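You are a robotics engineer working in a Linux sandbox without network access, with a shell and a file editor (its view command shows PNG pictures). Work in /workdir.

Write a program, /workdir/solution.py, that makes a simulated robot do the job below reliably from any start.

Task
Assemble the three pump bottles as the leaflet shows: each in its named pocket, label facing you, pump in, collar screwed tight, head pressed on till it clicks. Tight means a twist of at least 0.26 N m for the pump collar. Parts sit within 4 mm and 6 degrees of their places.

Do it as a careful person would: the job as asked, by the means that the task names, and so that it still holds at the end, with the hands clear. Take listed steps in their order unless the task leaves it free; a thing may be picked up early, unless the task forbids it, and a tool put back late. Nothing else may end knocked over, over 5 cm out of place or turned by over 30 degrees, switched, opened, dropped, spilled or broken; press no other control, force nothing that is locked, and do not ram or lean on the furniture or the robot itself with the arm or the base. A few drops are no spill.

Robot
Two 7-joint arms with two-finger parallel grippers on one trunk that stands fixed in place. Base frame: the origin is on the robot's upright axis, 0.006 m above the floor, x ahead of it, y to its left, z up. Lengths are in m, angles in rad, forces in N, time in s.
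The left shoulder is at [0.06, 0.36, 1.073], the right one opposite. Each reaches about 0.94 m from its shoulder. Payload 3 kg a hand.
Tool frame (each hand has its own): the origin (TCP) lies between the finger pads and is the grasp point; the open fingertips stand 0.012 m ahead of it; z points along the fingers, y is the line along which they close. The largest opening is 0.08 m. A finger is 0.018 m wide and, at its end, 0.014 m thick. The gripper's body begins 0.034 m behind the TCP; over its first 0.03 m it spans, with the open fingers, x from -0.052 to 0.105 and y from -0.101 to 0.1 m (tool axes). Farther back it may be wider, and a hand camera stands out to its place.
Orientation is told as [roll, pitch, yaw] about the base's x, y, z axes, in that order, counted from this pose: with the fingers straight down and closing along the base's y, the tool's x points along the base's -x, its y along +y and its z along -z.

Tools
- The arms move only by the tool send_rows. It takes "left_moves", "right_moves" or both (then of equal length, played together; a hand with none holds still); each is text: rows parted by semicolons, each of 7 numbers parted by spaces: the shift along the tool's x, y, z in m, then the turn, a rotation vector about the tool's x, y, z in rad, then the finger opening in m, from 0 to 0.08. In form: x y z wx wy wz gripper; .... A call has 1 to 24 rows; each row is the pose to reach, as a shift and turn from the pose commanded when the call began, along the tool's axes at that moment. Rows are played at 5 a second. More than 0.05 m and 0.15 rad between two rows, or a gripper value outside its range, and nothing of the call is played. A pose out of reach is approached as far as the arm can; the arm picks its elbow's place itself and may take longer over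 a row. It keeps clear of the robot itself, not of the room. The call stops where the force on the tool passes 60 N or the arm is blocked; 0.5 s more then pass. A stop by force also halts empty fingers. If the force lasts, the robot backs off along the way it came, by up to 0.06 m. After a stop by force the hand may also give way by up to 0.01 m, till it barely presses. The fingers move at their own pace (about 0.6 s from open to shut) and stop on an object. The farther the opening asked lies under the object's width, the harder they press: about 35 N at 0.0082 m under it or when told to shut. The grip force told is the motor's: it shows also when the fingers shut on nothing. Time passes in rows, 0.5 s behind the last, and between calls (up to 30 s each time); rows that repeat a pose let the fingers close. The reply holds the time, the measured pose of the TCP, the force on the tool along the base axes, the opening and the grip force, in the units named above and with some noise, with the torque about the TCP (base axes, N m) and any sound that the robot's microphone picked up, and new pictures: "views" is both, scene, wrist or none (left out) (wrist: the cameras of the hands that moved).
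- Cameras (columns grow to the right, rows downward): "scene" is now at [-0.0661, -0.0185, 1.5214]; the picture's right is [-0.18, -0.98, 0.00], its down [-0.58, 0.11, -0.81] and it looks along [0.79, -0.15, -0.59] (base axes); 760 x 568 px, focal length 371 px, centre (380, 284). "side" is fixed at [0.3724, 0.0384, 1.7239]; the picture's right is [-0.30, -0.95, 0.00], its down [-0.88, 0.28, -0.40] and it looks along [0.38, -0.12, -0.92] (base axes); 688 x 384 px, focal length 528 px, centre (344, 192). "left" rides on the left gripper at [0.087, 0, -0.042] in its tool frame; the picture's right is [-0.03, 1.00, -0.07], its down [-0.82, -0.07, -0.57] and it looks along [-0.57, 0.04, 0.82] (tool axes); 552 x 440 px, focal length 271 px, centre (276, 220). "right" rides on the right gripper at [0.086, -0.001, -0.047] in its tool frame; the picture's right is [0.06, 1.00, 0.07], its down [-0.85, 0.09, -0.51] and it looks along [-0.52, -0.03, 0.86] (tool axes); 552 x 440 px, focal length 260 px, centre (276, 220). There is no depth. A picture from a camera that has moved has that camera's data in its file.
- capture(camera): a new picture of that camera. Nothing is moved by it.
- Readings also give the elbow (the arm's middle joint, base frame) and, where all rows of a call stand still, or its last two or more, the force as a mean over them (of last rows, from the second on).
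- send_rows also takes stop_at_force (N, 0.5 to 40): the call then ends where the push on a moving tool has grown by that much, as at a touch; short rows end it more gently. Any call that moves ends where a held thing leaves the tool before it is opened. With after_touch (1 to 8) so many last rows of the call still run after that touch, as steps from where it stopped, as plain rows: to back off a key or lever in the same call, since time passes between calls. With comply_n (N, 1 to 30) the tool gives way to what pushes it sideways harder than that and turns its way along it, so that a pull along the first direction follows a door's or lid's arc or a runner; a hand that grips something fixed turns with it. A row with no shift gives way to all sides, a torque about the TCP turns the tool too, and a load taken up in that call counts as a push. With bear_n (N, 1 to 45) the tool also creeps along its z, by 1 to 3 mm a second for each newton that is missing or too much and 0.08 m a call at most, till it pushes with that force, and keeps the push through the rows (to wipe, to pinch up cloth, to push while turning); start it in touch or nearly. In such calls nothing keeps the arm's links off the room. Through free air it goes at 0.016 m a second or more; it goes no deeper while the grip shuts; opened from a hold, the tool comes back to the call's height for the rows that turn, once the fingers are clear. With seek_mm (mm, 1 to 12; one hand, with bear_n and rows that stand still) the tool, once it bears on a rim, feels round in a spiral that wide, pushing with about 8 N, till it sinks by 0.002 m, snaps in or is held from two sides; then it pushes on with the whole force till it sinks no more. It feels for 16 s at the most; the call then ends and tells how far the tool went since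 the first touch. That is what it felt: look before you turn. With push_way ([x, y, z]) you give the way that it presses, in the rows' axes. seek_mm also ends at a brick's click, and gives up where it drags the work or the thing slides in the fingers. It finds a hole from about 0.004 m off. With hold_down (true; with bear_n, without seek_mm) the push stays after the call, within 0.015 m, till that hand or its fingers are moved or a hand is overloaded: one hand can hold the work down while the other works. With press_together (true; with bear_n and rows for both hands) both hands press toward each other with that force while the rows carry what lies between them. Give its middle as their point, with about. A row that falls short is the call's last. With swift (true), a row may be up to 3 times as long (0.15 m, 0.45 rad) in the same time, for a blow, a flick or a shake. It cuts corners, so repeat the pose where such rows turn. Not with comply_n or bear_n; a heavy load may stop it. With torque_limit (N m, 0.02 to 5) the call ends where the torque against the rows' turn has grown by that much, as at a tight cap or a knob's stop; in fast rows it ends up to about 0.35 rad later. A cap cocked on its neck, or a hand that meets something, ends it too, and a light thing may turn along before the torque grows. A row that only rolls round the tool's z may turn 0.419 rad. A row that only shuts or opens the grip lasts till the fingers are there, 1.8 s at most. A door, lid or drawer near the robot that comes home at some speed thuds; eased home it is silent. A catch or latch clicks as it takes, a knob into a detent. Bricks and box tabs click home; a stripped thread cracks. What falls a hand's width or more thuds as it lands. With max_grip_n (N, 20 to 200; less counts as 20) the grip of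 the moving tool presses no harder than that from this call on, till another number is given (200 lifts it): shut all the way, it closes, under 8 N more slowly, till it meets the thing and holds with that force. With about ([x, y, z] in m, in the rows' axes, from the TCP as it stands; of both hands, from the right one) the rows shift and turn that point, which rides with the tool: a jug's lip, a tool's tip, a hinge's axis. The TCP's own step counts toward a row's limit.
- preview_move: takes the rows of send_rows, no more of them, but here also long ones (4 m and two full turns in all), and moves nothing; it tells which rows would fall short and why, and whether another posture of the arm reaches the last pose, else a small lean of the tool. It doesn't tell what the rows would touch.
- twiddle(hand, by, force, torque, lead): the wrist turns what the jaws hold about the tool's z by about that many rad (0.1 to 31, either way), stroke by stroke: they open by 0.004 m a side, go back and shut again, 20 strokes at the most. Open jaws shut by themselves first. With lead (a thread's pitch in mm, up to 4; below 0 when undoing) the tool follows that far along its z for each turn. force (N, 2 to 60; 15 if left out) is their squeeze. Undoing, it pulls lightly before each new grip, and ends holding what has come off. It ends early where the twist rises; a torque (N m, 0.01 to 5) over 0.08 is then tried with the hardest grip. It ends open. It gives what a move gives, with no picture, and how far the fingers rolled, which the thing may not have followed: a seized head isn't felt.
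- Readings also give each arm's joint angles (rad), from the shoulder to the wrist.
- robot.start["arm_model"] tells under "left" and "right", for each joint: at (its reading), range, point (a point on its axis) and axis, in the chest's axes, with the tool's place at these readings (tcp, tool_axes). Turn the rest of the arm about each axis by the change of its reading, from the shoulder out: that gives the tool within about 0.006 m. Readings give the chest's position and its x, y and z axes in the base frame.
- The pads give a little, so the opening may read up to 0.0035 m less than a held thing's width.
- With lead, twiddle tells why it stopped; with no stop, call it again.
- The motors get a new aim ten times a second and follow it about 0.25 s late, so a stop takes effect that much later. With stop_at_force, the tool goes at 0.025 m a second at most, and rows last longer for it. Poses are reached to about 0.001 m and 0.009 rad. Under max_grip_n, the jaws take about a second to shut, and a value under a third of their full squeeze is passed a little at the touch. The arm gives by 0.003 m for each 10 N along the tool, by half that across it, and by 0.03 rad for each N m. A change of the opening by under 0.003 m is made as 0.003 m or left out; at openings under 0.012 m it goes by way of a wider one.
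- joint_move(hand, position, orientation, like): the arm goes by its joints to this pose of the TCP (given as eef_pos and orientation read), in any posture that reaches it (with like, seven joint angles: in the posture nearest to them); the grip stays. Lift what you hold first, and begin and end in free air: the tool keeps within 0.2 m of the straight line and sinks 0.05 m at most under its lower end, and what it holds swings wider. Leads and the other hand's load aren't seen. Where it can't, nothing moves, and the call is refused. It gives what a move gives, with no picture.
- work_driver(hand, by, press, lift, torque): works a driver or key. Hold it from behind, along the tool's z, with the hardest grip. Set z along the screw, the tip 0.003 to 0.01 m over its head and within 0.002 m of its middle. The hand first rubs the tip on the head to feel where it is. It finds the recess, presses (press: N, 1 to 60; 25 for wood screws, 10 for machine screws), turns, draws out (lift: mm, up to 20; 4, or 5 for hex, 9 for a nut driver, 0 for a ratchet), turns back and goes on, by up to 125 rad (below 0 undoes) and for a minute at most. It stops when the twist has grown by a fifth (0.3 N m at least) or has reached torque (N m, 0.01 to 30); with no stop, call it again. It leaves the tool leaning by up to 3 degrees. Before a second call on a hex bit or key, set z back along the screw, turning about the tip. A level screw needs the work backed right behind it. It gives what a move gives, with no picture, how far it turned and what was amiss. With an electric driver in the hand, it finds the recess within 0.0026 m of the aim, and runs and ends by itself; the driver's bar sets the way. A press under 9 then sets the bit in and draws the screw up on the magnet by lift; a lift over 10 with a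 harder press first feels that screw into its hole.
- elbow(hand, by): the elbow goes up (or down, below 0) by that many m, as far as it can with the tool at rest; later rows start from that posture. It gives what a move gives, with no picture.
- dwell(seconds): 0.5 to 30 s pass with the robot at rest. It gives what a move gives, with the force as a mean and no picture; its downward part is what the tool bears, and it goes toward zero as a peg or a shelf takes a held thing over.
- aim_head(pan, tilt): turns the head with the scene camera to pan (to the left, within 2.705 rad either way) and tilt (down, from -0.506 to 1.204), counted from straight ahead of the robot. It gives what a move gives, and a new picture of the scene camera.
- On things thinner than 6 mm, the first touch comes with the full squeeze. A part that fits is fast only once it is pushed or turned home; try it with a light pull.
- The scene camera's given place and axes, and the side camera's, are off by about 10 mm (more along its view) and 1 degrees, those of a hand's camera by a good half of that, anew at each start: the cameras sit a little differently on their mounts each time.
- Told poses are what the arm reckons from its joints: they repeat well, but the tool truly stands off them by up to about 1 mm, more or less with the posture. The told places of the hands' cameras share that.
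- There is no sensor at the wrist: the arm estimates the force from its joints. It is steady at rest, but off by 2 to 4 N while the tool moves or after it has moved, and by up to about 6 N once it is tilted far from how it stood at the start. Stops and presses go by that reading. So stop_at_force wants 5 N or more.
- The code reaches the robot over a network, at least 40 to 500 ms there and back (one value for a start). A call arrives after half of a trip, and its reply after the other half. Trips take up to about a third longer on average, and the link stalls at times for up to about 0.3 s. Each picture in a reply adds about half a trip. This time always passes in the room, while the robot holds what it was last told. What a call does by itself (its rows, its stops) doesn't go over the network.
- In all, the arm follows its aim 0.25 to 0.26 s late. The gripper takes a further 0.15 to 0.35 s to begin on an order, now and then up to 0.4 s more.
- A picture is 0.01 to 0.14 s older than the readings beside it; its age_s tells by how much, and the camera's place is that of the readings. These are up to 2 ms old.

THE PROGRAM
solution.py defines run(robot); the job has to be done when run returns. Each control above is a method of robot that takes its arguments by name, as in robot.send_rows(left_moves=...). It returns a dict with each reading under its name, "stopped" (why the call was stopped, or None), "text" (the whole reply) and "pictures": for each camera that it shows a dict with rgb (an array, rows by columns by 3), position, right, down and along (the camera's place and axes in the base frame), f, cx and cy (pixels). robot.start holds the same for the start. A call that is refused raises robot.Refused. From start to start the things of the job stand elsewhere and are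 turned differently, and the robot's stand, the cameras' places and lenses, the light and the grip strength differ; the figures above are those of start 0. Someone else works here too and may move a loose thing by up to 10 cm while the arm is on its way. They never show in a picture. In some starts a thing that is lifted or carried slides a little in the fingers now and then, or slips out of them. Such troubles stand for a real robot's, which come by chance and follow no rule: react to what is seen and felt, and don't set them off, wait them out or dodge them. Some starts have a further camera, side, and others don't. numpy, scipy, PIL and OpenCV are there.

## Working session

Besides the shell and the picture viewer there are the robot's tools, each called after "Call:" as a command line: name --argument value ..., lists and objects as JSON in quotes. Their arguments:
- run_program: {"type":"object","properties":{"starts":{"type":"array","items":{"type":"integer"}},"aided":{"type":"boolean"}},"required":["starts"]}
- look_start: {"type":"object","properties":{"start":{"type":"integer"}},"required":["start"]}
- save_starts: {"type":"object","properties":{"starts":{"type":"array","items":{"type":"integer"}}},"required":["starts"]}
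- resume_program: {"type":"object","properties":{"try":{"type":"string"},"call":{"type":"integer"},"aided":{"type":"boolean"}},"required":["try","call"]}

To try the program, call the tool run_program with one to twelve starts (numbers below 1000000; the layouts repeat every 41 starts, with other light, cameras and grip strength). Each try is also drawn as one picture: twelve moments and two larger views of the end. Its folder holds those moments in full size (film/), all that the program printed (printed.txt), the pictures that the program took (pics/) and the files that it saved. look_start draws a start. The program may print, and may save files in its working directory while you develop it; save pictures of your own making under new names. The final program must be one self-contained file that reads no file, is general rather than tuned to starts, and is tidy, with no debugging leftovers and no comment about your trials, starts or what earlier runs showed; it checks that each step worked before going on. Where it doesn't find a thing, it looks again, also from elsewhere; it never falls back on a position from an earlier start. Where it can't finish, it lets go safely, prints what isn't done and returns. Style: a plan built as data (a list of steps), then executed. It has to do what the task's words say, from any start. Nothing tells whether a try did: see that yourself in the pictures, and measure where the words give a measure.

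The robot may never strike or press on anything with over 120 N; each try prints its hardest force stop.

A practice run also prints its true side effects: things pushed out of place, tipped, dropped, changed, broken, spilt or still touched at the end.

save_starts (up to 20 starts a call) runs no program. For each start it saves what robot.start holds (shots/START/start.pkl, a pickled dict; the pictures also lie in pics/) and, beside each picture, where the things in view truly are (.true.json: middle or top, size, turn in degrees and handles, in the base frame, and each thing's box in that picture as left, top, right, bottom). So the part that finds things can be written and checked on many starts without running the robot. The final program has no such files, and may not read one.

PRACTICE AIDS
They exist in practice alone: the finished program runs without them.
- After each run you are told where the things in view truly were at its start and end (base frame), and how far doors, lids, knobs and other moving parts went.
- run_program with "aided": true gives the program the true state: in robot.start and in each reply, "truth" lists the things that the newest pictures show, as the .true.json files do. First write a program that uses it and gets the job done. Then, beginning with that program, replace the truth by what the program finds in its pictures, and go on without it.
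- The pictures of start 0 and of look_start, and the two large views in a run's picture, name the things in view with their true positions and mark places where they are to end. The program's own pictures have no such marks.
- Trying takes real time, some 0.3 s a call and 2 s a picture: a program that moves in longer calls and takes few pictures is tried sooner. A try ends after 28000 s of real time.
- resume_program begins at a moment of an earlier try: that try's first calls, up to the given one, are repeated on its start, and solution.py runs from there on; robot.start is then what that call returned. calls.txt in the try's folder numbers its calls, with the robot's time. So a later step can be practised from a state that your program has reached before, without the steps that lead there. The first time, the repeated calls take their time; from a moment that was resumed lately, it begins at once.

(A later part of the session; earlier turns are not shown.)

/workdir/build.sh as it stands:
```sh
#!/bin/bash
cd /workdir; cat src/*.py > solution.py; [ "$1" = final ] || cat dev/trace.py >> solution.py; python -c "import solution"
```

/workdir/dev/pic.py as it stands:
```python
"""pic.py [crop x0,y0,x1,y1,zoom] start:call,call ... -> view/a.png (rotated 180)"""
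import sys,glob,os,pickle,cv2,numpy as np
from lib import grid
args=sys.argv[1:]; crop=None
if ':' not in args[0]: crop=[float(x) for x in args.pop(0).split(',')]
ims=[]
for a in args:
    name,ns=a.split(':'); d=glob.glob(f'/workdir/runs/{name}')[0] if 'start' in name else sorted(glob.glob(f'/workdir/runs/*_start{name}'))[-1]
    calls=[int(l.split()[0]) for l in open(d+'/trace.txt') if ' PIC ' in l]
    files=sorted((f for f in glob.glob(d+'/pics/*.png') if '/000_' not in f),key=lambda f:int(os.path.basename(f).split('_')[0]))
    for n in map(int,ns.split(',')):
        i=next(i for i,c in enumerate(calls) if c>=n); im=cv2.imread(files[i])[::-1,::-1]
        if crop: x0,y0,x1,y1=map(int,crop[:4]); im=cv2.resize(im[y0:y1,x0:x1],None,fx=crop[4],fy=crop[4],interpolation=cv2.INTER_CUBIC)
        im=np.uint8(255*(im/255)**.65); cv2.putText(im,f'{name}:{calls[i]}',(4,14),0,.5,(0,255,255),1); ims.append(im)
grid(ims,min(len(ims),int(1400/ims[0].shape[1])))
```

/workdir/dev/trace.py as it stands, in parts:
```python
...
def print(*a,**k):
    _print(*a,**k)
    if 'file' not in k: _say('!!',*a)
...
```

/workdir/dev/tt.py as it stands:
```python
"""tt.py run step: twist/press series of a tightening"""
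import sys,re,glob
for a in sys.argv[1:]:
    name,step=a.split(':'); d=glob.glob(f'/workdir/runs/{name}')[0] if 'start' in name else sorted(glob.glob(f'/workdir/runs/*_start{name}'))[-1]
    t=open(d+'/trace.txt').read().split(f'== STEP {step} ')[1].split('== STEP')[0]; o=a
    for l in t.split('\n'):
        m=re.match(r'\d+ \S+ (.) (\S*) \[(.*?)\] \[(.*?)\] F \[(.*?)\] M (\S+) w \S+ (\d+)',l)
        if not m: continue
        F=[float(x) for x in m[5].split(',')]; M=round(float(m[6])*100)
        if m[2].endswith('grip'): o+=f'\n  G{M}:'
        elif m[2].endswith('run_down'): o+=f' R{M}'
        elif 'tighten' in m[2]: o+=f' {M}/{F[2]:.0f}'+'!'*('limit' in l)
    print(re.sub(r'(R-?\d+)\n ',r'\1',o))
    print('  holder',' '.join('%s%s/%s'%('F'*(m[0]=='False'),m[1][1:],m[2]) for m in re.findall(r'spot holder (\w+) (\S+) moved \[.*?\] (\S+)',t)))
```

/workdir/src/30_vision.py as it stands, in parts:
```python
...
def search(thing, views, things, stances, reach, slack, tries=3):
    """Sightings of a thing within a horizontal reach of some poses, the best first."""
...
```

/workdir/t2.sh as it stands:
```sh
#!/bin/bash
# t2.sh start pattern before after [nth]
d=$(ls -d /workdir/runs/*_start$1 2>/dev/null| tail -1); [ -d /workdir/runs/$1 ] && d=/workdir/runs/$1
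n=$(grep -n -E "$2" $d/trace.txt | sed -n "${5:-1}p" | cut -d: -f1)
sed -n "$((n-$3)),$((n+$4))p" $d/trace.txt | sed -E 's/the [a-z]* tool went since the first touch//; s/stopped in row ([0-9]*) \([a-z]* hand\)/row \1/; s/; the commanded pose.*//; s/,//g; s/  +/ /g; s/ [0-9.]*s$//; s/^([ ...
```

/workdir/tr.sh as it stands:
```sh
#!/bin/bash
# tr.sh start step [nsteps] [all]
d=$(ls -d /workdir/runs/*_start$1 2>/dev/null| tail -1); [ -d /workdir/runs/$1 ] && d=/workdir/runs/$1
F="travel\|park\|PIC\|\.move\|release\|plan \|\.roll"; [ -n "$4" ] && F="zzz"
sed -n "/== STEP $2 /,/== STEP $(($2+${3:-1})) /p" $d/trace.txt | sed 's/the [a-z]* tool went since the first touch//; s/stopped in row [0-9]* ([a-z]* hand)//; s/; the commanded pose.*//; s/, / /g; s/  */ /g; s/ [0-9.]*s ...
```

Call:
run_program --starts '[258,269,270,271,272,273,274,245]'

```text
start 258: the program ran to its end; ended at 1003 s after 704 calls; force stops 0; side effects: none; picture: runs/050_start258/film.png
truly, at the start (base frame, m): stone bottle holder middle [0.727, 0.028, 0.767], turned 158.0 degrees; brown shampoo bottle middle [0.751, 0.363, 0.813], turned -38.0 degrees; pump with dip tube middle [0.771, -0.159, 0.834], turned 161.0 degrees; green conditioner bottle middle [0.657, 0.418, 0.813], turned 140.0 degrees; pump with dip tube middle [0.762, -0.235, 0.834], turned -33.0 degrees; blue body wash bottle middle [0.662, 0.303, 0.813], turned 41.0 degrees; pump with dip tube middle [0.752, -0.312, 0.834], turned -47.0 degrees; pump collar middle [0.705, -0.139, 0.762], turned -70.0 degrees; pump head middle [0.607, -0.149, 0.765], turned -44.0 degrees; pump collar middle [0.704, -0.225, 0.762], turned 139.0 degrees; pump head middle [0.607, -0.227, 0.765], turned 144.0 degrees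; pump collar middle [0.678, -0.287, 0.762], turned 27.0 degrees; pump head middle [0.596, -0.309, 0.765], turned 64.0 degrees; pump tray middle [0.696, -0.227, 0.81], turned -97.0 degrees; bottle tray middle [0.711, 0.347, 0.756], turned -93.0 degrees
truly, at the end (base frame, m): stone bottle holder middle [0.559, 0.077, 0.767], turned -94.0 degrees; brown shampoo bottle middle [0.565, 0.163, 0.818], turned -95.0 degrees; pump with dip tube middle [0.552, -0.01, 0.84], turned 170.0 degrees; green conditioner bottle middle [0.559, 0.077, 0.818], turned -95.0 degrees; pump with dip tube middle [0.565, 0.162, 0.84], turned 15.0 degrees; blue body wash bottle middle [0.552, -0.01, 0.818], turned -94.0 degrees; pump with dip tube middle [0.559, 0.076, 0.84], turned -8.0 degrees; pump collar middle [0.559, 0.077, 0.874], turned -176.0 degrees; pump head middle [0.546, 0.077, 0.916], turned -94.0 degrees; pump collar middle [0.552, -0.01, 0.874], turned 36.0 degrees; pump head middle [0.539, -0.009, 0.916], turned -95.0 degrees; pump collar middle [0.565, 0.163, 0.874], turned -70.0 degrees; pump head middle [0.552, 0.164, 0.916], turned -95.0 degrees
Trying to put the right head on: the third head does not sit in its place.
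The three bottles are assembled.
clock 1002.5 calls 704 cpu 85

start 269: the program ran to its end; ended at 1039 s after 595 calls; force stops 1, the hardest at 60 N; side effects: none; picture: runs/050_start269/film.png
truly, at the start (base frame, m): stone bottle holder middle [0.838, 0.099, 0.763], turned -149.0 degrees; brown shampoo bottle middle [0.793, 0.481, 0.808], turned -153.0 degrees; pump with dip tube middle [0.787, -0.152, 0.829], turned -71.0 degrees; green conditioner bottle middle [0.792, 0.322, 0.808], turned -55.0 degrees; pump with dip tube middle [0.779, -0.227, 0.829], turned 178.0 degrees; blue body wash bottle middle [0.846, 0.408, 0.808], turned -172.0 degrees; pump with dip tube middle [0.771, -0.302, 0.829], turned 108.0 degrees; pump collar middle [0.734, -0.137, 0.758], turned -21.0 degrees; pump head middle [0.672, -0.159, 0.761], turned 149.0 degrees; pump collar middle [0.714, -0.246, 0.758], turned 180.0 degrees; pump head middle [0.628, -0.224, 0.761], turned -105.0 degrees; pump collar middle [0.684, -0.29, 0.758], turned -148.0 degrees; pump head middle [0.622, -0.299, 0.761], turned -36.0 degrees; pump tray middle [0.714, -0.22, 0.805], turned -96.0 degrees; bottle tray middle [0.814, 0.406, 0.752], turned -92.0 degrees
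truly, at the end (base frame, m): stone bottle holder middle [0.643, 0.081, 0.763], turned -89.0 degrees; brown shampoo bottle middle [0.642, 0.165, 0.813], turned -89.0 degrees; pump with dip tube middle [0.643, -0.003, 0.835], turned -61.0 degrees; green conditioner bottle middle [0.643, 0.081, 0.813], turned -90.0 degrees; pump with dip tube middle [0.643, 0.165, 0.835], turned -115.0 degrees; blue body wash bottle middle [0.644, -0.004, 0.813], turned -90.0 degrees; pump with dip tube middle [0.643, 0.081, 0.835], turned 136.0 degrees; pump collar middle [0.644, -0.004, 0.868], turned 1.0 degrees; pump head middle [0.631, -0.004, 0.909], turned -90.0 degrees; pump collar middle [0.643, 0.081, 0.868], turned -176.0 degrees; pump head middle [0.63, 0.165, 0.91], turned -90.0 degrees; pump collar middle [0.642, 0.165, 0.868], turned -147.0 degrees; pump head middle [0.63, 0.081, 0.909], turned -89.0 degrees
Trying to stand the right bottle in its pocket: the label does not face the front.
The three bottles are assembled.
clock 1038.9 calls 595 cpu 76

start 270: the program ran to its end; ended at 839 s after 515 calls; force stops 1, the hardest at 60 N; side effects: none; picture: runs/050_start270/film.png
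truly, at the start (base frame, m): stone bottle holder middle [0.759, 0.211, 0.761], turned -94.0 degrees; brown shampoo bottle middle [0.613, 0.458, 0.804], turned 134.0 degrees; pump with dip tube middle [0.771, 0.005, 0.823], turned -84.0 degrees; green conditioner bottle middle [0.642, 0.609, 0.804], turned -107.0 degrees; pump with dip tube middle [0.791, -0.063, 0.823], turned 33.0 degrees; blue body wash bottle middle [0.745, 0.52, 0.804], turned -164.0 degrees; pump with dip tube middle [0.812, -0.13, 0.823], turned -156.0 degrees; pump collar middle [0.723, -0.002, 0.757], turned 158.0 degrees; pump head middle [0.664, -0.046, 0.759], turned -18.0 degrees; pump collar middle [0.727, -0.058, 0.757], turned 50.0 degrees; pump head middle [0.679, -0.119, 0.759], turned 62.0 degrees; pump collar middle [0.754, -0.121, 0.757], turned -63.0 degrees; pump head middle [0.676, -0.169, 0.759], turned -62.0 degrees; pump tray middle [0.733, -0.08, 0.801], turned -73.0 degrees; bottle tray middle [0.678, 0.543, 0.752], turned -95.0 degrees
truly, at the end (base frame, m): stone bottle holder middle [0.614, 0.173, 0.761], turned -82.0 degrees; brown shampoo bottle middle [0.603, 0.25, 0.808], turned -83.0 degrees; pump with dip tube middle [0.626, 0.095, 0.829], turned -88.0 degrees; green conditioner bottle middle [0.614, 0.173, 0.808], turned -82.0 degrees; pump with dip tube middle [0.604, 0.251, 0.829], turned 74.0 degrees; blue body wash bottle middle [0.626, 0.095, 0.808], turned -82.0 degrees; pump with dip tube middle [0.614, 0.172, 0.829], turned -127.0 degrees; pump collar middle [0.626, 0.095, 0.859], turned -110.0 degrees; pump head middle [0.592, 0.249, 0.898], turned -80.0 degrees; pump collar middle [0.614, 0.173, 0.859], turned 123.0 degrees; pump head middle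 [0.614, 0.094, 0.898], turned -81.0 degrees; pump collar middle [0.603, 0.25, 0.859], turned 19.0 degrees; pump head middle [0.602, 0.17, 0.898], turned -81.0 degrees
The three bottles are assembled.
clock 839.0 calls 515 cpu 84

start 271: the program ran to its end; ended at 895 s after 558 calls; force stops 0; side effects: none; picture: runs/050_start271/film.png
truly, at the start (base frame, m): stone bottle holder middle [0.826, 0.049, 0.758], turned 53.0 degrees; brown shampoo bottle middle [0.748, 0.279, 0.806], turned -147.0 degrees; pump with dip tube middle [0.744, -0.17, 0.828], turned 14.0 degrees; green conditioner bottle middle [0.841, 0.392, 0.806], turned 25.0 degrees; pump with dip tube middle [0.742, -0.249, 0.828], turned -58.0 degrees; blue body wash bottle middle [0.73, 0.408, 0.806], turned -165.0 degrees; pump with dip tube middle [0.741, -0.329, 0.828], turned 124.0 degrees; pump collar middle [0.661, -0.15, 0.753], turned -63.0 degrees; pump head middle [0.583, -0.153, 0.756], turned -154.0 degrees; pump collar middle [0.647, -0.236, 0.753], turned -53.0 degrees; pump head middle [0.609, -0.259, 0.756], turned 54.0 degrees; pump collar middle [0.676, -0.334, 0.753], turned 158.0 degrees; pump head middle [0.575, -0.315, 0.756], turned -111.0 degrees; pump tray middle [0.673, -0.248, 0.803], turned -91.0 degrees; bottle tray middle [0.787, 0.368, 0.747], turned -77.0 degrees
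truly, at the end (base frame, m): stone bottle holder middle [0.639, 0.066, 0.758], turned -91.0 degrees; brown shampoo bottle middle [0.64, 0.156, 0.811], turned -91.0 degrees; pump with dip tube middle [0.638, -0.023, 0.834], turned 17.0 degrees; green conditioner bottle middle [0.639, 0.067, 0.811], turned -92.0 degrees; pump with dip tube middle [0.64, 0.156, 0.834], turned -10.0 degrees; blue body wash bottle middle [0.638, -0.023, 0.811], turned -91.0 degrees; pump with dip tube middle [0.64, 0.067, 0.834], turned 149.0 degrees; pump collar middle [0.638, -0.023, 0.869], turned -43.0 degrees; pump head middle [0.625, -0.022, 0.913], turned -91.0 degrees; pump collar middle [0.64, 0.156, 0.869], turned -69.0 degrees; pump head middle [0.627, 0.156, 0.913], turned -90.0 degrees; pump collar middle [0.639, 0.067, 0.869], turned 130.0 degrees; pump head middle [0.626, 0.067, 0.913], turned -91.0 degrees
The three bottles are assembled.
clock 894.6 calls 558 cpu 84

start 272: the program ran to its end; ended at 1033 s after 713 calls; force stops 0; side effects: none; picture: runs/050_start272/film.png
truly, at the start (base frame, m): stone bottle holder middle [0.805, 0.124, 0.758], turned 53.0 degrees; brown shampoo bottle middle [0.661, 0.472, 0.806], turned 139.0 degrees; pump with dip tube middle [0.826, -0.152, 0.829], turned 47.0 degrees; green conditioner bottle middle [0.668, 0.331, 0.806], turned -112.0 degrees; pump with dip tube middle [0.828, -0.232, 0.829], turned 176.0 degrees; blue body wash bottle middle [0.759, 0.383, 0.806], turned 4.0 degrees; pump with dip tube middle [0.83, -0.313, 0.829], turned 166.0 degrees; pump collar middle [0.751, -0.144, 0.753], turned 2.0 degrees; pump head middle [0.665, -0.166, 0.756], turned 96.0 degrees; pump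 collar middle [0.765, -0.227, 0.753], turned -35.0 degrees; pump head middle [0.675, -0.219, 0.756], turned 130.0 degrees; pump collar middle [0.757, -0.294, 0.753], turned 1.0 degrees; pump head middle [0.69, -0.304, 0.756], turned 74.0 degrees; pump tray middle [0.759, -0.234, 0.803], turned -89.0 degrees; bottle tray middle [0.704, 0.388, 0.747], turned -83.0 degrees
truly, at the end (base frame, m): stone bottle holder middle [0.673, 0.086, 0.758], turned -85.0 degrees; brown shampoo bottle middle [0.665, 0.175, 0.812], turned -85.0 degrees; pump with dip tube middle [0.681, -0.004, 0.835], turned 76.0 degrees; green conditioner bottle middle [0.673, 0.085, 0.812], turned -85.0 degrees; pump with dip tube middle [0.665, 0.174, 0.835], turned -157.0 degrees; blue body wash bottle middle [0.681, -0.004, 0.812], turned -85.0 degrees; pump with dip tube middle [0.673, 0.085, 0.835], turned -160.0 degrees; pump collar middle [0.665, 0.175, 0.87], turned -77.0 degrees; pump head middle [0.667, -0.005, 0.915], turned -85.0 degrees; pump collar middle [0.681, -0.004, 0.87], turned -124.0 degrees; pump head middle [0.66, 0.084, 0.915], turned -84.0 degrees; pump collar middle [0.673, 0.085, 0.87], turned -112.0 degrees; pump head middle [0.651, 0.174, 0.915], turned -87.0 degrees
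Trying to look over the table: the table was not felt where it is seen.
Trying to stand the left bottle in its pocket: the brown bottle slipped out of the fingers.
The three bottles are assembled.
clock 1033.4 calls 713 cpu 102

start 273: the program ran to its end; ended at 1008 s after 655 calls; force stops 0; side effects: none; picture: runs/050_start273/film.png
truly, at the start (base frame, m): stone bottle holder middle [0.758, 0.249, 0.748], turned 157.0 degrees; brown shampoo bottle middle [0.754, 0.547, 0.79], turned -31.0 degrees; pump with dip tube middle [0.761, -0.009, 0.809], turned 82.0 degrees; green conditioner bottle middle [0.65, 0.607, 0.79], turned 97.0 degrees; pump with dip tube middle [0.773, -0.078, 0.809], turned 144.0 degrees; blue body wash bottle middle [0.635, 0.461, 0.79], turned 97.0 degrees; pump with dip tube middle [0.785, -0.147, 0.809], turned -22.0 degrees; pump collar middle [0.713, -0.012, 0.743], turned -73.0 degrees; pump head middle [0.615, -0.044, 0.746], turned 25.0 degrees; pump collar middle [0.708, -0.074, 0.743], turned -36.0 degrees; pump head middle [0.645, -0.121, 0.746], turned -144.0 degrees; pump collar middle [0.733, -0.146, 0.743], turned 141.0 degrees; pump head middle [0.663, -0.168, 0.746], turned -47.0 degrees; pump tray middle [0.713, -0.089, 0.787], turned -80.0 degrees
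truly, at the end (base frame, m): stone bottle holder middle [0.619, 0.165, 0.748], turned -84.0 degrees; brown shampoo bottle middle [0.612, 0.242, 0.794], turned -84.0 degrees; pump with dip tube middle [0.612, 0.242, 0.815], turned 97.0 degrees; green conditioner bottle middle [0.619, 0.165, 0.794], turned -84.0 degrees; pump with dip tube middle [0.619, 0.165, 0.815], turned 171.0 degrees; blue body wash bottle middle [0.628, 0.086, 0.794], turned -84.0 degrees; pump with dip tube middle [0.627, 0.086, 0.815], turned -19.0 degrees; pump collar middle [0.619, 0.165, 0.845], turned -60.0 degrees; pump head middle [0.615, 0.085, 0.884], turned -83.0 degrees; pump collar middle [0.612, 0.242, 0.845], turned 1.0 degrees; pump head middle [0.6, 0.241, 0.884], turned -84.0 degrees; pump collar middle [0.628, 0.086, 0.845], turned -137.0 degrees; pump head middle [0.608, 0.164, 0.884], turned -84.0 degrees
Trying to stand the right bottle in its pocket: the blue bottle slipped out of the fingers.
Trying to lay the middle collar on: the fingers did not close on the first collar.
Trying to lay the middle collar on: no hand can bring the first collar to its place.
The three bottles are assembled.
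clock 1008.1 calls 655 cpu 92

start 274: the program ran to its end; ended at 888 s after 552 calls; force stops 0; side effects: none; picture: runs/050_start274/film.png
truly, at the start (base frame, m): stone bottle holder middle [0.745, 0.139, 0.763], turned -176.0 degrees; brown shampoo bottle middle [0.688, 0.337, 0.805], turned -170.0 degrees; pump with dip tube middle [0.733, -0.117, 0.825], turned -7.0 degrees; green conditioner bottle middle [0.718, 0.492, 0.805], turned -4.0 degrees; pump with dip tube middle [0.735, -0.187, 0.825], turned -88.0 degrees; blue body wash bottle middle [0.787, 0.386, 0.805], turned -155.0 degrees; pump with dip tube middle [0.736, -0.257, 0.825], turned 144.0 degrees; pump collar middle [0.662, -0.121, 0.759], turned 138.0 degrees; pump head middle [0.583, -0.115, 0.761], turned -89.0 degrees; pump collar middle [0.674, -0.209, 0.759], turned -115.0 degrees; pump head middle [0.595, -0.172, 0.761], turned 30.0 degrees; pump collar middle [0.676, -0.276, 0.759], turned -8.0 degrees; pump head middle [0.585, -0.269, 0.761], turned -116.0 degrees; bottle tray middle [0.749, 0.42, 0.754], turned -101.0 degrees; pump tray middle [0.674, -0.188, 0.802], turned -89.0 degrees
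truly, at the end (base frame, m): stone bottle holder middle [0.604, 0.114, 0.763], turned -93.0 degrees; brown shampoo bottle middle [0.608, 0.193, 0.81], turned -93.0 degrees; pump with dip tube middle [0.604, 0.114, 0.83], turned 1.0 degrees; green conditioner bottle middle [0.603, 0.114, 0.81], turned -93.0 degrees; pump with dip tube middle [0.608, 0.192, 0.83], turned -32.0 degrees; blue body wash bottle middle [0.6, 0.036, 0.81], turned -93.0 degrees; pump with dip tube middle [0.6, 0.036, 0.83], turned 167.0 degrees; pump collar middle [0.608, 0.193, 0.86], turned 156.0 degrees; pump head middle [0.592, 0.115, 0.899], turned -93.0 degrees; pump collar middle [0.603, 0.114, 0.86], turned -89.0 degrees; pump head middle [0.588, 0.036, 0.899], turned -93.0 degrees; pump collar middle [0.6, 0.036, 0.86], turned -52.0 degrees; pump head middle [0.596, 0.193, 0.899], turned -94.0 degrees
The three bottles are assembled.
clock 887.6 calls 552 cpu 89

start 245: the program ran to its end; ended at 864 s after 462 calls; force stops 0; side effects: none; picture: runs/050_start245/film.png
truly, at the start (base frame, m): stone bottle holder middle [0.673, 0.154, 0.767], turned 11.0 degrees; brown shampoo bottle middle [0.717, 0.475, 0.811], turned -48.0 degrees; pump with dip tube middle [0.766, -0.005, 0.831], turned -177.0 degrees; green conditioner bottle middle [0.6, 0.634, 0.811], turned 0.0 degrees; pump with dip tube middle [0.762, -0.078, 0.831], turned 122.0 degrees; blue body wash bottle middle [0.694, 0.614, 0.811], turned 84.0 degrees; pump with dip tube middle [0.759, -0.151, 0.831], turned -49.0 degrees; pump collar middle [0.687, -0.003, 0.762], turned 23.0 degrees; pump head middle [0.624, -0.001, 0.765], turned -54.0 degrees; pump collar middle [0.706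, -0.059, 0.762], turned -125.0 degrees; pump head middle [0.62, -0.073, 0.765], turned -172.0 degrees; pump collar middle [0.68, -0.128, 0.762], turned 151.0 degrees; pump head middle [0.623, -0.153, 0.765], turned -173.0 degrees; pump tray middle [0.699, -0.075, 0.808], turned -93.0 degrees
truly, at the end (base frame, m): stone bottle holder middle [0.591, 0.222, 0.767], turned -91.0 degrees; brown shampoo bottle middle [0.592, 0.304, 0.816], turned -92.0 degrees; pump with dip tube middle [0.592, 0.304, 0.837], turned -168.0 degrees; green conditioner bottle middle [0.591, 0.222, 0.816], turned -91.0 degrees; pump with dip tube middle [0.591, 0.223, 0.837], turned 175.0 degrees; blue body wash bottle middle [0.59, 0.14, 0.816], turned -92.0 degrees; pump with dip tube middle [0.59, 0.139, 0.837], turned -33.0 degrees; pump collar middle [0.591, 0.222, 0.869], turned 117.0 degrees; pump head middle [0.58, 0.304, 0.909], turned -90.0 degrees; pump collar middle [0.59, 0.14, 0.869], turned 29.0 degrees; pump head middle [0.577, 0.14, 0.909], turned -92.0 degrees; pump collar middle [0.592, 0.304, 0.869], turned -111.0 degrees; pump head middle [0.578, 0.223, 0.909], turned -92.0 degrees
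Trying to stand the middle bottle in its pocket: the green bottle slipped out of the fingers.
The three bottles are assembled.
clock 863.5 calls 462 cpu 85
```

```bash
cd /workdir && cat > dev/tf.py <<'E'
"""tf.py prefix: final twist of each tightening (mean of the last 3 steps minus the mean of the free-running steps), press, holder turn, helper"""
import sys,re,glob,numpy as np
for d in sorted(glob.glob(f'/workdir/runs/{sys.argv[1]}_start*')):
    T=open(d+'/trace.txt').read(); o=d.split('start')[1]
    for step in (9,11,13):
        if f'== STEP {step} ' not in T: continue
        t=T.split(f'== STEP {step} ')[1].split('== STEP')[0]
        R=[(m[1],m[2],float(m[3].split(',')[2]),float(m[4]),int(m[5])) for m in re.finditer(r'\n\d+ \S+ (.) (\S*) \[.*?\] \[.*?\] F \[(.*?)\] M (\S+) w \S+ (\d+)',t)]
        h=[r for r in R if 'tighten' in r[1]][-1][0]; R=[r for r in R if r[0]==h]
        k=max(i for i,r in enumerate(R) if 'tighten' in r[1] and r[2]>20)
        idle=np.mean([r[3] for r in R if re.search('grip|release|roll_to',r[1])]); after=np.mean([r[3] for r in R[k:] if re.search('release|roll_to',r[1])])
        last=np.mean([r[3] for r in R[k-2:k+1]])
        o+=' | %s%s %.2f %.2f P%.0f g%d turn %.0f'%(h,'+'*('steady' in t),last-idle,last-after,R[k][2],R[k][4],sum(float(x) for x in re.findall(r'spot holder \w+ \S+ moved \[.*?\] (\S+)',t)))
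    print(o)
E
python dev/tf.py 050; grep -H -i "limit\|60 N" runs/050_*/trace.txt | cut -c1-200; ./t2.sh 272 "not felt" 5 1; ./tr.sh 273 10 | cut -c1-170
```

```text
245 | l 0.60 0.59 P39 g58 turn -0 | l 0.53 0.57 P42 g59 turn -2 | r 0.63 0.66 P40 g58 turn -4
258 | r 0.45 0.38 P48 g64 turn -10 | r 0.50 0.48 P36 g64 turn -2 | r+ 0.50 0.39 P38 g64 turn -0
269 | l 0.54 0.60 P39 g43 turn 0 | r 0.60 0.62 P41 g43 turn 0 | r 0.57 0.49 P38 g43 turn -0
270 | l 0.56 0.73 P35 g40 turn 1 | r 0.52 0.59 P38 g40 turn -1 | r 0.50 0.56 P41 g40 turn -0
271 | r 0.46 0.53 P36 g54 turn 0 | r 0.56 0.54 P38 g54 turn 0 | r 0.51 0.50 P36 g52 turn -0
272 | l 0.55 0.49 P42 g54 turn -1 | r 0.53 0.47 P41 g56 turn -0 | r 0.52 0.45 P38 g53 turn -0
273 | l 0.54 0.56 P40 g53 turn -1 | l 0.54 0.50 P40 g54 turn 0 | r 0.61 0.65 P39 g54 turn -1
274 | r 0.58 0.55 P38 g55 turn -0 | r 0.50 0.54 P37 g57 turn -0 | r 0.60 0.59 P39 g56 turn -1
runs/050_start269/trace.txt:275 511.5 l screw_collar.tighten [0.6418, 0.1631, 0.8767] [-0.005, -0.003, -1.513] F [-0.6, 1.4, 0.8] M -0.08 w 0.035 43 stopped in row 1 (left hand): the force on the tool
runs/050_start270/trace.txt:401 635.5 r screw_collar.tighten [0.6277, 0.0961, 0.8652] [0.003, -0.014, 0.766] F [-1.7, -3.3, 0.3] M -0.18 w 0.0326 39 stopped in row 1 (right hand): the force on the too
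26 PIC right survey.look.picture
27 r travel.move [.6548 .0194 .8104] [-.005 -.004 .002] F [1.3 1.1 .7] M -.09 w .0 39
28 r touch_table.feel [.6562 .0196 .7898] [-.002 -.003 .001] F [1.2 -.8 1.7] M .01 w .0 39 TOUCH
29 r touch_table.feel [.6557 .0193 .7898] [-.004 -.002 .001] F [.3 .0 2.2] M .02 w .0 39 TOUCH
30 r touch_table.feel [.6556 .0196 .7899] [-.004 -.002 .001] F [.5 .3 1.9] M -.02 w .0 40 TOUCH
!! Trying to look over the table: the table was not felt where it is seen.
31 r release [.6556 .0196 .7899] [-.004 -.003 .001] F [.4 .4 1.9] M -.01 w .026 0
== STEP 10 lay the middle collar on after call 255
259 spot first collar True 0.71 moved [ 0. -0. 0.] 0.0 no truth
261 429.3 r take.reach.feel [0.7332 -0.1453 0.7531] [0.0 -0.4 0.201] F [1.2 1.8 0.3] M 0.27 w 0.0428 0
262 430.7 r bring.take.grip [0.7332 -0.1451 0.7532] [0.0 -0.402 0.201] F [1.1 1.8 -0.1] M 0.27 w 0.0 41
!! Trying to lay the middle collar on: the fingers did not close on the first collar.
264 435.6 r back_off.feel [0.7332 -0.1451 0.8233] [0.0 -0.402 0.201] F [-0.2 1.7 -0.9] M 0.02 w 0.026 0
266 spot first collar False 0.08 moved [0. 0. 0.] 0.0 no truth
270 spot first collar True 0.77 moved [10.8 78.4 -0. ] -0.0 no truth
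!! Trying to lay the middle collar on: no hand can bring the first collar to its place.
271 449.3 r back_off.feel [0.6661 -0.1288 1.0715] [-0.002 0.092 -0.199] F [1.6 0.9 -0.8] M -0.02 w 0.08 0
275 spot third collar True 0.79 moved [ 0. -0. 0.] 0.0 no truth
277 464.2 l take.reach.feel [0.7126 -0.0124 0.7531] [-0.001 -0.403 -0.252] F [-3.4 0.6 3.0] M 0.01 w 0.0428 0
278 465.9 l bring.take.grip [0.7125 -0.0122 0.7531] [-0.001 -0.403 -0.252] F [-3.7 0.5 3.2] M 0.01 w 0.033 55
281 inhand third collar 0.49 [ 1.3 -0.4 3.1] [ 0. -0. 0.] no truth
281 spot holder True 0.69 moved [ 0.3 -0. 0. ] -0.1 no truth
281 spot green bottle True 0.69 moved [-0. 0.4 0. ] 0.0 no truth
283 475.4 l deliver.put.feel [0.6214 0.1649 0.865] [0.0 -0.405 -0.918] F [-0.5 0.3 1.4] M 0.14 w 0.033 53 TOUCH
286 spot holder True 0.55 moved [-0.6 1.2 0. ] -0.0 no truth
 axis third collar 0.55 [-0. -0. -0.9] 0.0 no truth
== STEP 11 screw the middle collar tight after call 287
```

```bash
cd /workdir && ./t2.sh 269 "^275 " 12 8 | grep -v "PIC\|spot"; ./t2.sh 270 "^401 " 10 6| grep -v "PIC\|spot"; python dev/tt.py 258:9 | cut -c1-400; ./tr.sh 273 12 | cut -c1-150 | head -24; cd dev; python pic.py 272:26,33,35,37
```

```text
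265 l tighten [.6413 .1633 .8771] [-.002 -.009 -.792] F [-6.3 3.6 26.9] M -.02 w .035 43
266 l tighten [.6411 .1634 .877] [.0 -.01 -.89] F [-4.2 4.5 26.1] M -.23 w .035 43
267 l tighten [.6411 .1634 .877] [-.002 -.009 -.986] F [-4.3 4.0 24.6] M -.26 w .035 42
269 l tighten [.6411 .1633 .8769] [.0 -.009 -1.094] F [-3.8 5.1 26.9] M -.21 w .035 42
270 l tighten [.6413 .1632 .8768] [.0 -.007 -1.189] F [-4.3 5.3 26.7] M -.07 w .035 42
271 l tighten [.6414 .1632 .8768] [.0 -.007 -1.293] F [-5.7 5.4 28.0] M -.17 w .035 42
273 l tighten [.6411 .1632 .8766] [.0 -.009 -1.389] F [-3.2 4.1 26.1] M -.21 w .035 42
274 l tighten [.6412 .1631 .8766] [.0 -.007 -1.487] F [-2.5 4.6 25.2] M -.02 w .035 43
275 l tighten [.6418 .1631 .8767] [-.005 -.003 -1.513] F [-.6 1.4 .8] M -.08 w .035 43 row 1: the force on the tool passed its limit at 60 N (the readings are from after the 
276 l tighten [.6418 .1631 .8765] [-.003 -.003 -1.513] F [-5.9 4.6 20.6] M -.13 w .035 42
278 l tighten [.6419 .1632 .8765] [-.005 -.005 -1.612] F [-9.2 5.0 25.3] M .03 w .035 43
279 l tighten [.642 .1633 .8765] [-.005 -.007 -1.703] F [-10.0 4.6 24.8] M .0 w .035 43
280 l tighten [.6418 .1633 .8764] [-.003 -.007 -1.712] F [-12.9 5.5 33.8] M .14 w .035 43
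393 r tighten [.6265 .0955 .8666] [-.009 -.012 1.284] F [-2.6 -9.4 25.1] M .16 w .033 40
394 r tighten [.6268 .0957 .8666] [-.005 -.014 1.181] F [-5.2 -7.0 26.7] M -.21 w .033 40
395 r tighten [.627 .0959 .8666] [-.005 -.012 1.08] F [-4.7 -7.9 24.7] M -.12 w .0328 40
397 r tighten [.6271 .0959 .8663] [-.002 -.016 .987] F [-6.3 -7.1 27.4] M -.19 w .0328 40
398 r tighten [.6271 .0961 .8663] [-.004 -.014 .887] F [-6.8 -8.7 28.5] M -.13 w .0328 40
399 r tighten [.6275 .096 .8651] [.0 -.016 .786] F [-6.7 -5.1 25.7] M -.05 w .0328 40
401 r tighten [.6277 .0961 .8652] [.003 -.014 .766] F [-1.7 -3.3 .3] M -.18 w .0326 39 row 1: the force on the tool passed its limit at 60 N (the readings are from after the
402 r tighten [.6276 .096 .865] [.003 -.018 .766] F [-7.1 -6.9 17.9] M -.11 w .0326 39
403 r tighten [.6279 .0958 .865] [.007 -.017 .667] F [-8.0 -9.0 21.7] M -.12 w .0326 39
404 r tighten [.6282 .096 .865] [.005 -.016 .576] F [-8.4 -10.7 23.8] M .25 w .0326 38
406 r tighten [.6281 .0959 .8651] [.007 -.016 .583] F [-.9 -1.4 .8] M -.04 w .0326 39
258:9
  G31: R24 G-5: R16 G12: R20 G3: R20 G17: 21/18 19/23 16/25 19/26 7/25 18/28 23/26 28/28 5/26 19/25 4/27 14/26 20/26 12/27 4/26 19/27 -2/26 22/26 18/26 13/28 28/29 23/24 2/29 23/26 15/27 17/1
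  G18: 18/17 21/19 25/25 11/24 13/26 21/28 33/26 23/25 6/26 16/26 24/28 24/27 18/28 36/27 15/27 18/28 1/26 20/26 12/26 10/24 23/28 14/25 27/26 22/26 26/28 21/2
  G22: 23/16 21/20 24/24 5/26 18/27 15/25 18/27 17/26 27/25 24/26 35/26 43/27 40/34 55/35 52/36 42/37 58/45 66/47 60/48 24/4 -5/2
  holder .74/0.6 .51/-0.8 .44/-0.2 .51/0.1 .38/-0.3 .49/0.2 .54/-0.1 .46/0.3 .50/-0.7 .42/-0.4 .51/1.0 .52/-0.5 .53/-0.0 .44/0.3 .53/0.1 .54/0.1 .47/0.4 .53/0.2 .49/-0.9 .52/0.7 .51/-0.2 .53/-0.1 .53/-0.5 .39/-3.4 .38/-3.7 .22/-1.3 .72/-0.6
== STEP 12 lay the right collar on after call 356
360 spot third pump True 0.84 moved [-0.3 0.7 0. ] 0.0 no truth
362 569.0 r take.reach.feel [0.6303 0.088 0.8666] [0.005 0.0 0.646] F [1.1 1.3 1.0] M 0.35 w 0.032 0
363 570.3 r rake.take.grip [0.6304 0.0879 0.8665] [0.005 0.0 0.646] F [1.2 1.3 1.2] M 0.34 w 0.0118 54
367 inhand third pump 0.51 [ 0. -0.2 0.1] [-0. -0. -0.] no truth
367 spot first collar True 0.70 moved [-0.3 -0.4 0. ] 0.0 no truth
372 spot first collar True 0.76 moved [ 2.4 -0.6 0. ] 0.0 no truth
374 inhand third pump 0.59 [0. 0.2 1.6] [-0. -0. -0.] no truth
374 spot holder True 0.72 moved [0.2 0. 0. ] -0.1 no truth
374 spot blue bottle True 0.63 moved [ 0.2 -0.2 0. ] 0.0 no truth
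377 595.8 r deliver.put.feel [0.6312 0.088 0.8681] [0.007 0.002 0.647] F [-0.1 1.2 1.9] M 0.19 w 0.0118 54 TOUCH
380 spot holder True 0.71 moved [ 0. -0.7 0. ] 0.1 no truth
 axis third pump 0.78 [-0. -0. 0.1] 0.0 no truth
383 spot first collar True 0.78 moved [-0. -0. 0.] 0.0 no truth
385 607.4 r take.reach.feel [0.7079 -0.0716 0.7536] [0.0 -0.199 0.192] F [0.6 1.9 0.6] M 0.26 w 0.0428 0
386 608.9 r bring.take.grip [0.7074 -0.0717 0.7538] [-0.001 -0.199 0.192] F [1.6 1.6 3.0] M 0.21 w 0.0325 54
389 inhand first collar 0.78 [-0.1 -0. -0.4] [0. 0. 0.] no truth
389 spot holder True 0.70 moved [-0. 0.7 0. ] 0.2 no truth
389 spot blue bottle True 0.68 moved [ 0.2 -0. 0. ] 0.0 no truth
391 618.2 r deliver.put.feel [0.631 0.0874 0.862] [0.0 -0.196 0.646] F [1.1 0.9 1.7] M 0.39 w 0.0323 54 TOUCH
394 spot holder True 0.66 moved [-0.6 -1. 0. ] -0.3 no truth
 axis first collar 0.75 [-0. 0.1 -0.7] -0.0 no truth
== STEP 13 screw the right collar tight after call 395
```

View /workdir/view/a.png

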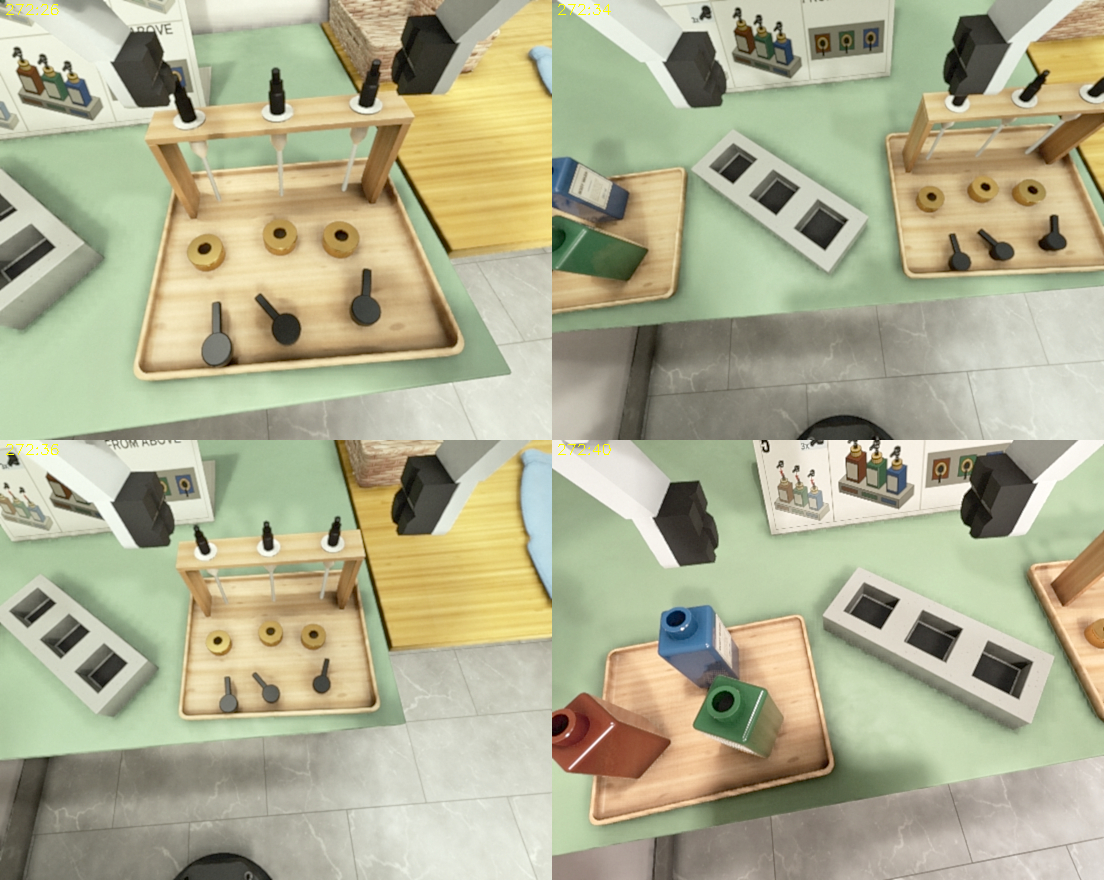

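```bash
cd /workdir && for d in runs/0[2345]*_start*; do [ -f $d/state_00.pkl ] && grep -H "^Trying" $d/printed.txt; done | sed -E 's/runs\/([0-9]+)_start([0-9]+)\/printed.txt:Trying to /\1:\2 /' > /tmp/tr.txt; grep "slipped" /tmp/tr.txt | awk '{printf "%s %s; ", $1, $4}'; echo; grep -E "^0(4[2-9]|5)" /tmp/tr.txt | sed -E 's/^[^ ]* //; s/(left|right|middle|first|second|third|brown|green|blue) //g' | cut -c1-130 | sort | uniq -c | sort -rn; ls -d runs/*/state_00.pkl | wc -l
```

```text
023:203 holder; 030:223 holder; 032:231 middle; 033:227 right; 033:227 middle; 033:227 left; 033:230 right; 033:230 middle; 033:230 left; 033:231 right; 033:231 middle; 033:231 left; 033:233 right; 033:233 middle; 033:233 left; 034:239 right; 039:215 left; 050:245 middle; 050:272 left; 050:273 right; 
      5 put the head on: there is no clear way for the hand.
      4 stand the bottle in its pocket: the label does not face the front.
      3 stand the bottle in its pocket: the bottle slipped out of the fingers.
      3 put the head on: the holder is not to be found.
      3 put the head on: the head does not click onto the stem and is taken anew.
      2 put the head on: the head does not sit in its place.
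      2 put the head on: the fingers did not close on the head.
      2 lay the collar on: the fingers did not close on the collar.
      2 lay the collar on: no hand can bring the collar to its place.
      1 screw the collar tight: the collar does not sit in its place.
      1 put the pump in: the pump does not go home.
      1 put the head on: the head does not meet the stem.
      1 put the head on: the hand did not get to its place (stopped in row 5 (hand): the force on the tool passed its limit at 80 N (the r
      1 put the head on: the hand did not get to its place (stopped in row 5 (hand): the force on the tool passed its limit at 73 N (the r
      1 put the head on: the hand did not get to its place (stopped in row 4 (hand): the force on the tool passed its limit at 70 N (the r
      1 put the head on: the hand did not get to its place (stopped in row 4 (hand): the force on the tool passed its limit at 60 N (the r
      1 put the head on: the hand did not get to its place (stopped in row 18 (hand): the force on the tool passed its limit at 62 N (the 
      1 put the head on: the hand did not get to its place (stopped in row 13 (hand): the force on the tool passed its limit at 71 N (the 
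      1 look over the table: the table was not felt where it is seen.
      1 look over the table: the hand did not get to its place (stopped in row 10 (hand): the force on the tool passed its limit at 104 N 
110
```

```bash
cd /workdir && cat > dev/lint.py <<'E'
import ast,re,glob,collections
src=''.join(open(f).read() for f in sorted(glob.glob('/workdir/src/*.py'))); T=ast.parse(src)
words=collections.Counter(re.findall(r'[A-Za-z_]\w*',src))
print('lines',src.count('\n'),'long',[i+1 for i,l in enumerate(src.split('\n')) if len(l)>120])
defs={n.name for n in ast.walk(T) if isinstance(n,(ast.FunctionDef,ast.ClassDef))}|{n.id for s in T.body if isinstance(s,ast.Assign) for t in s.targets for n in ast.walk(t) if isinstance(n,ast.Name)}|{n.attr for n in ast.walk(T) if isinstance(n,ast.Attribute) and isinstance(n.ctx,ast.Store)}|{a.asname or a.name for n in ast.walk(T) if isinstance(n,(ast.Import,ast.ImportFrom)) for a in n.names}
loads={n.id for n in ast.walk(T) if isinstance(n,ast.Name) and isinstance(n.ctx,ast.Load)}|{n.attr for n in ast.walk(T) if isinstance(n,ast.Attribute) and isinstance(n.ctx,ast.Load)}
print('unused',sorted(defs-loads))
for f in ast.walk(T):
    if isinstance(f,ast.FunctionDef):
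        L={n.id for n in ast.walk(f) if isinstance(n,ast.Name) and isinstance(n.ctx,ast.Load)}
        D={n.id for n in ast.walk(f) if isinstance(n,ast.Name) and isinstance(n.ctx,ast.Store)}|{a.arg for a in f.args.args}
        if D-L-{'_','self'}: print(f.name,D-L-{'_','self'})
print([src[:m.start()].count('\n')+3 for m in re.finditer(r'[^\n]\n\n(# -|def |class |@)',src)])
E
python dev/lint.py; ./build.sh
```

```text
lines 1931 long []
unused ['run']
[112, 260, 532, 745, 1032, 1344]
```

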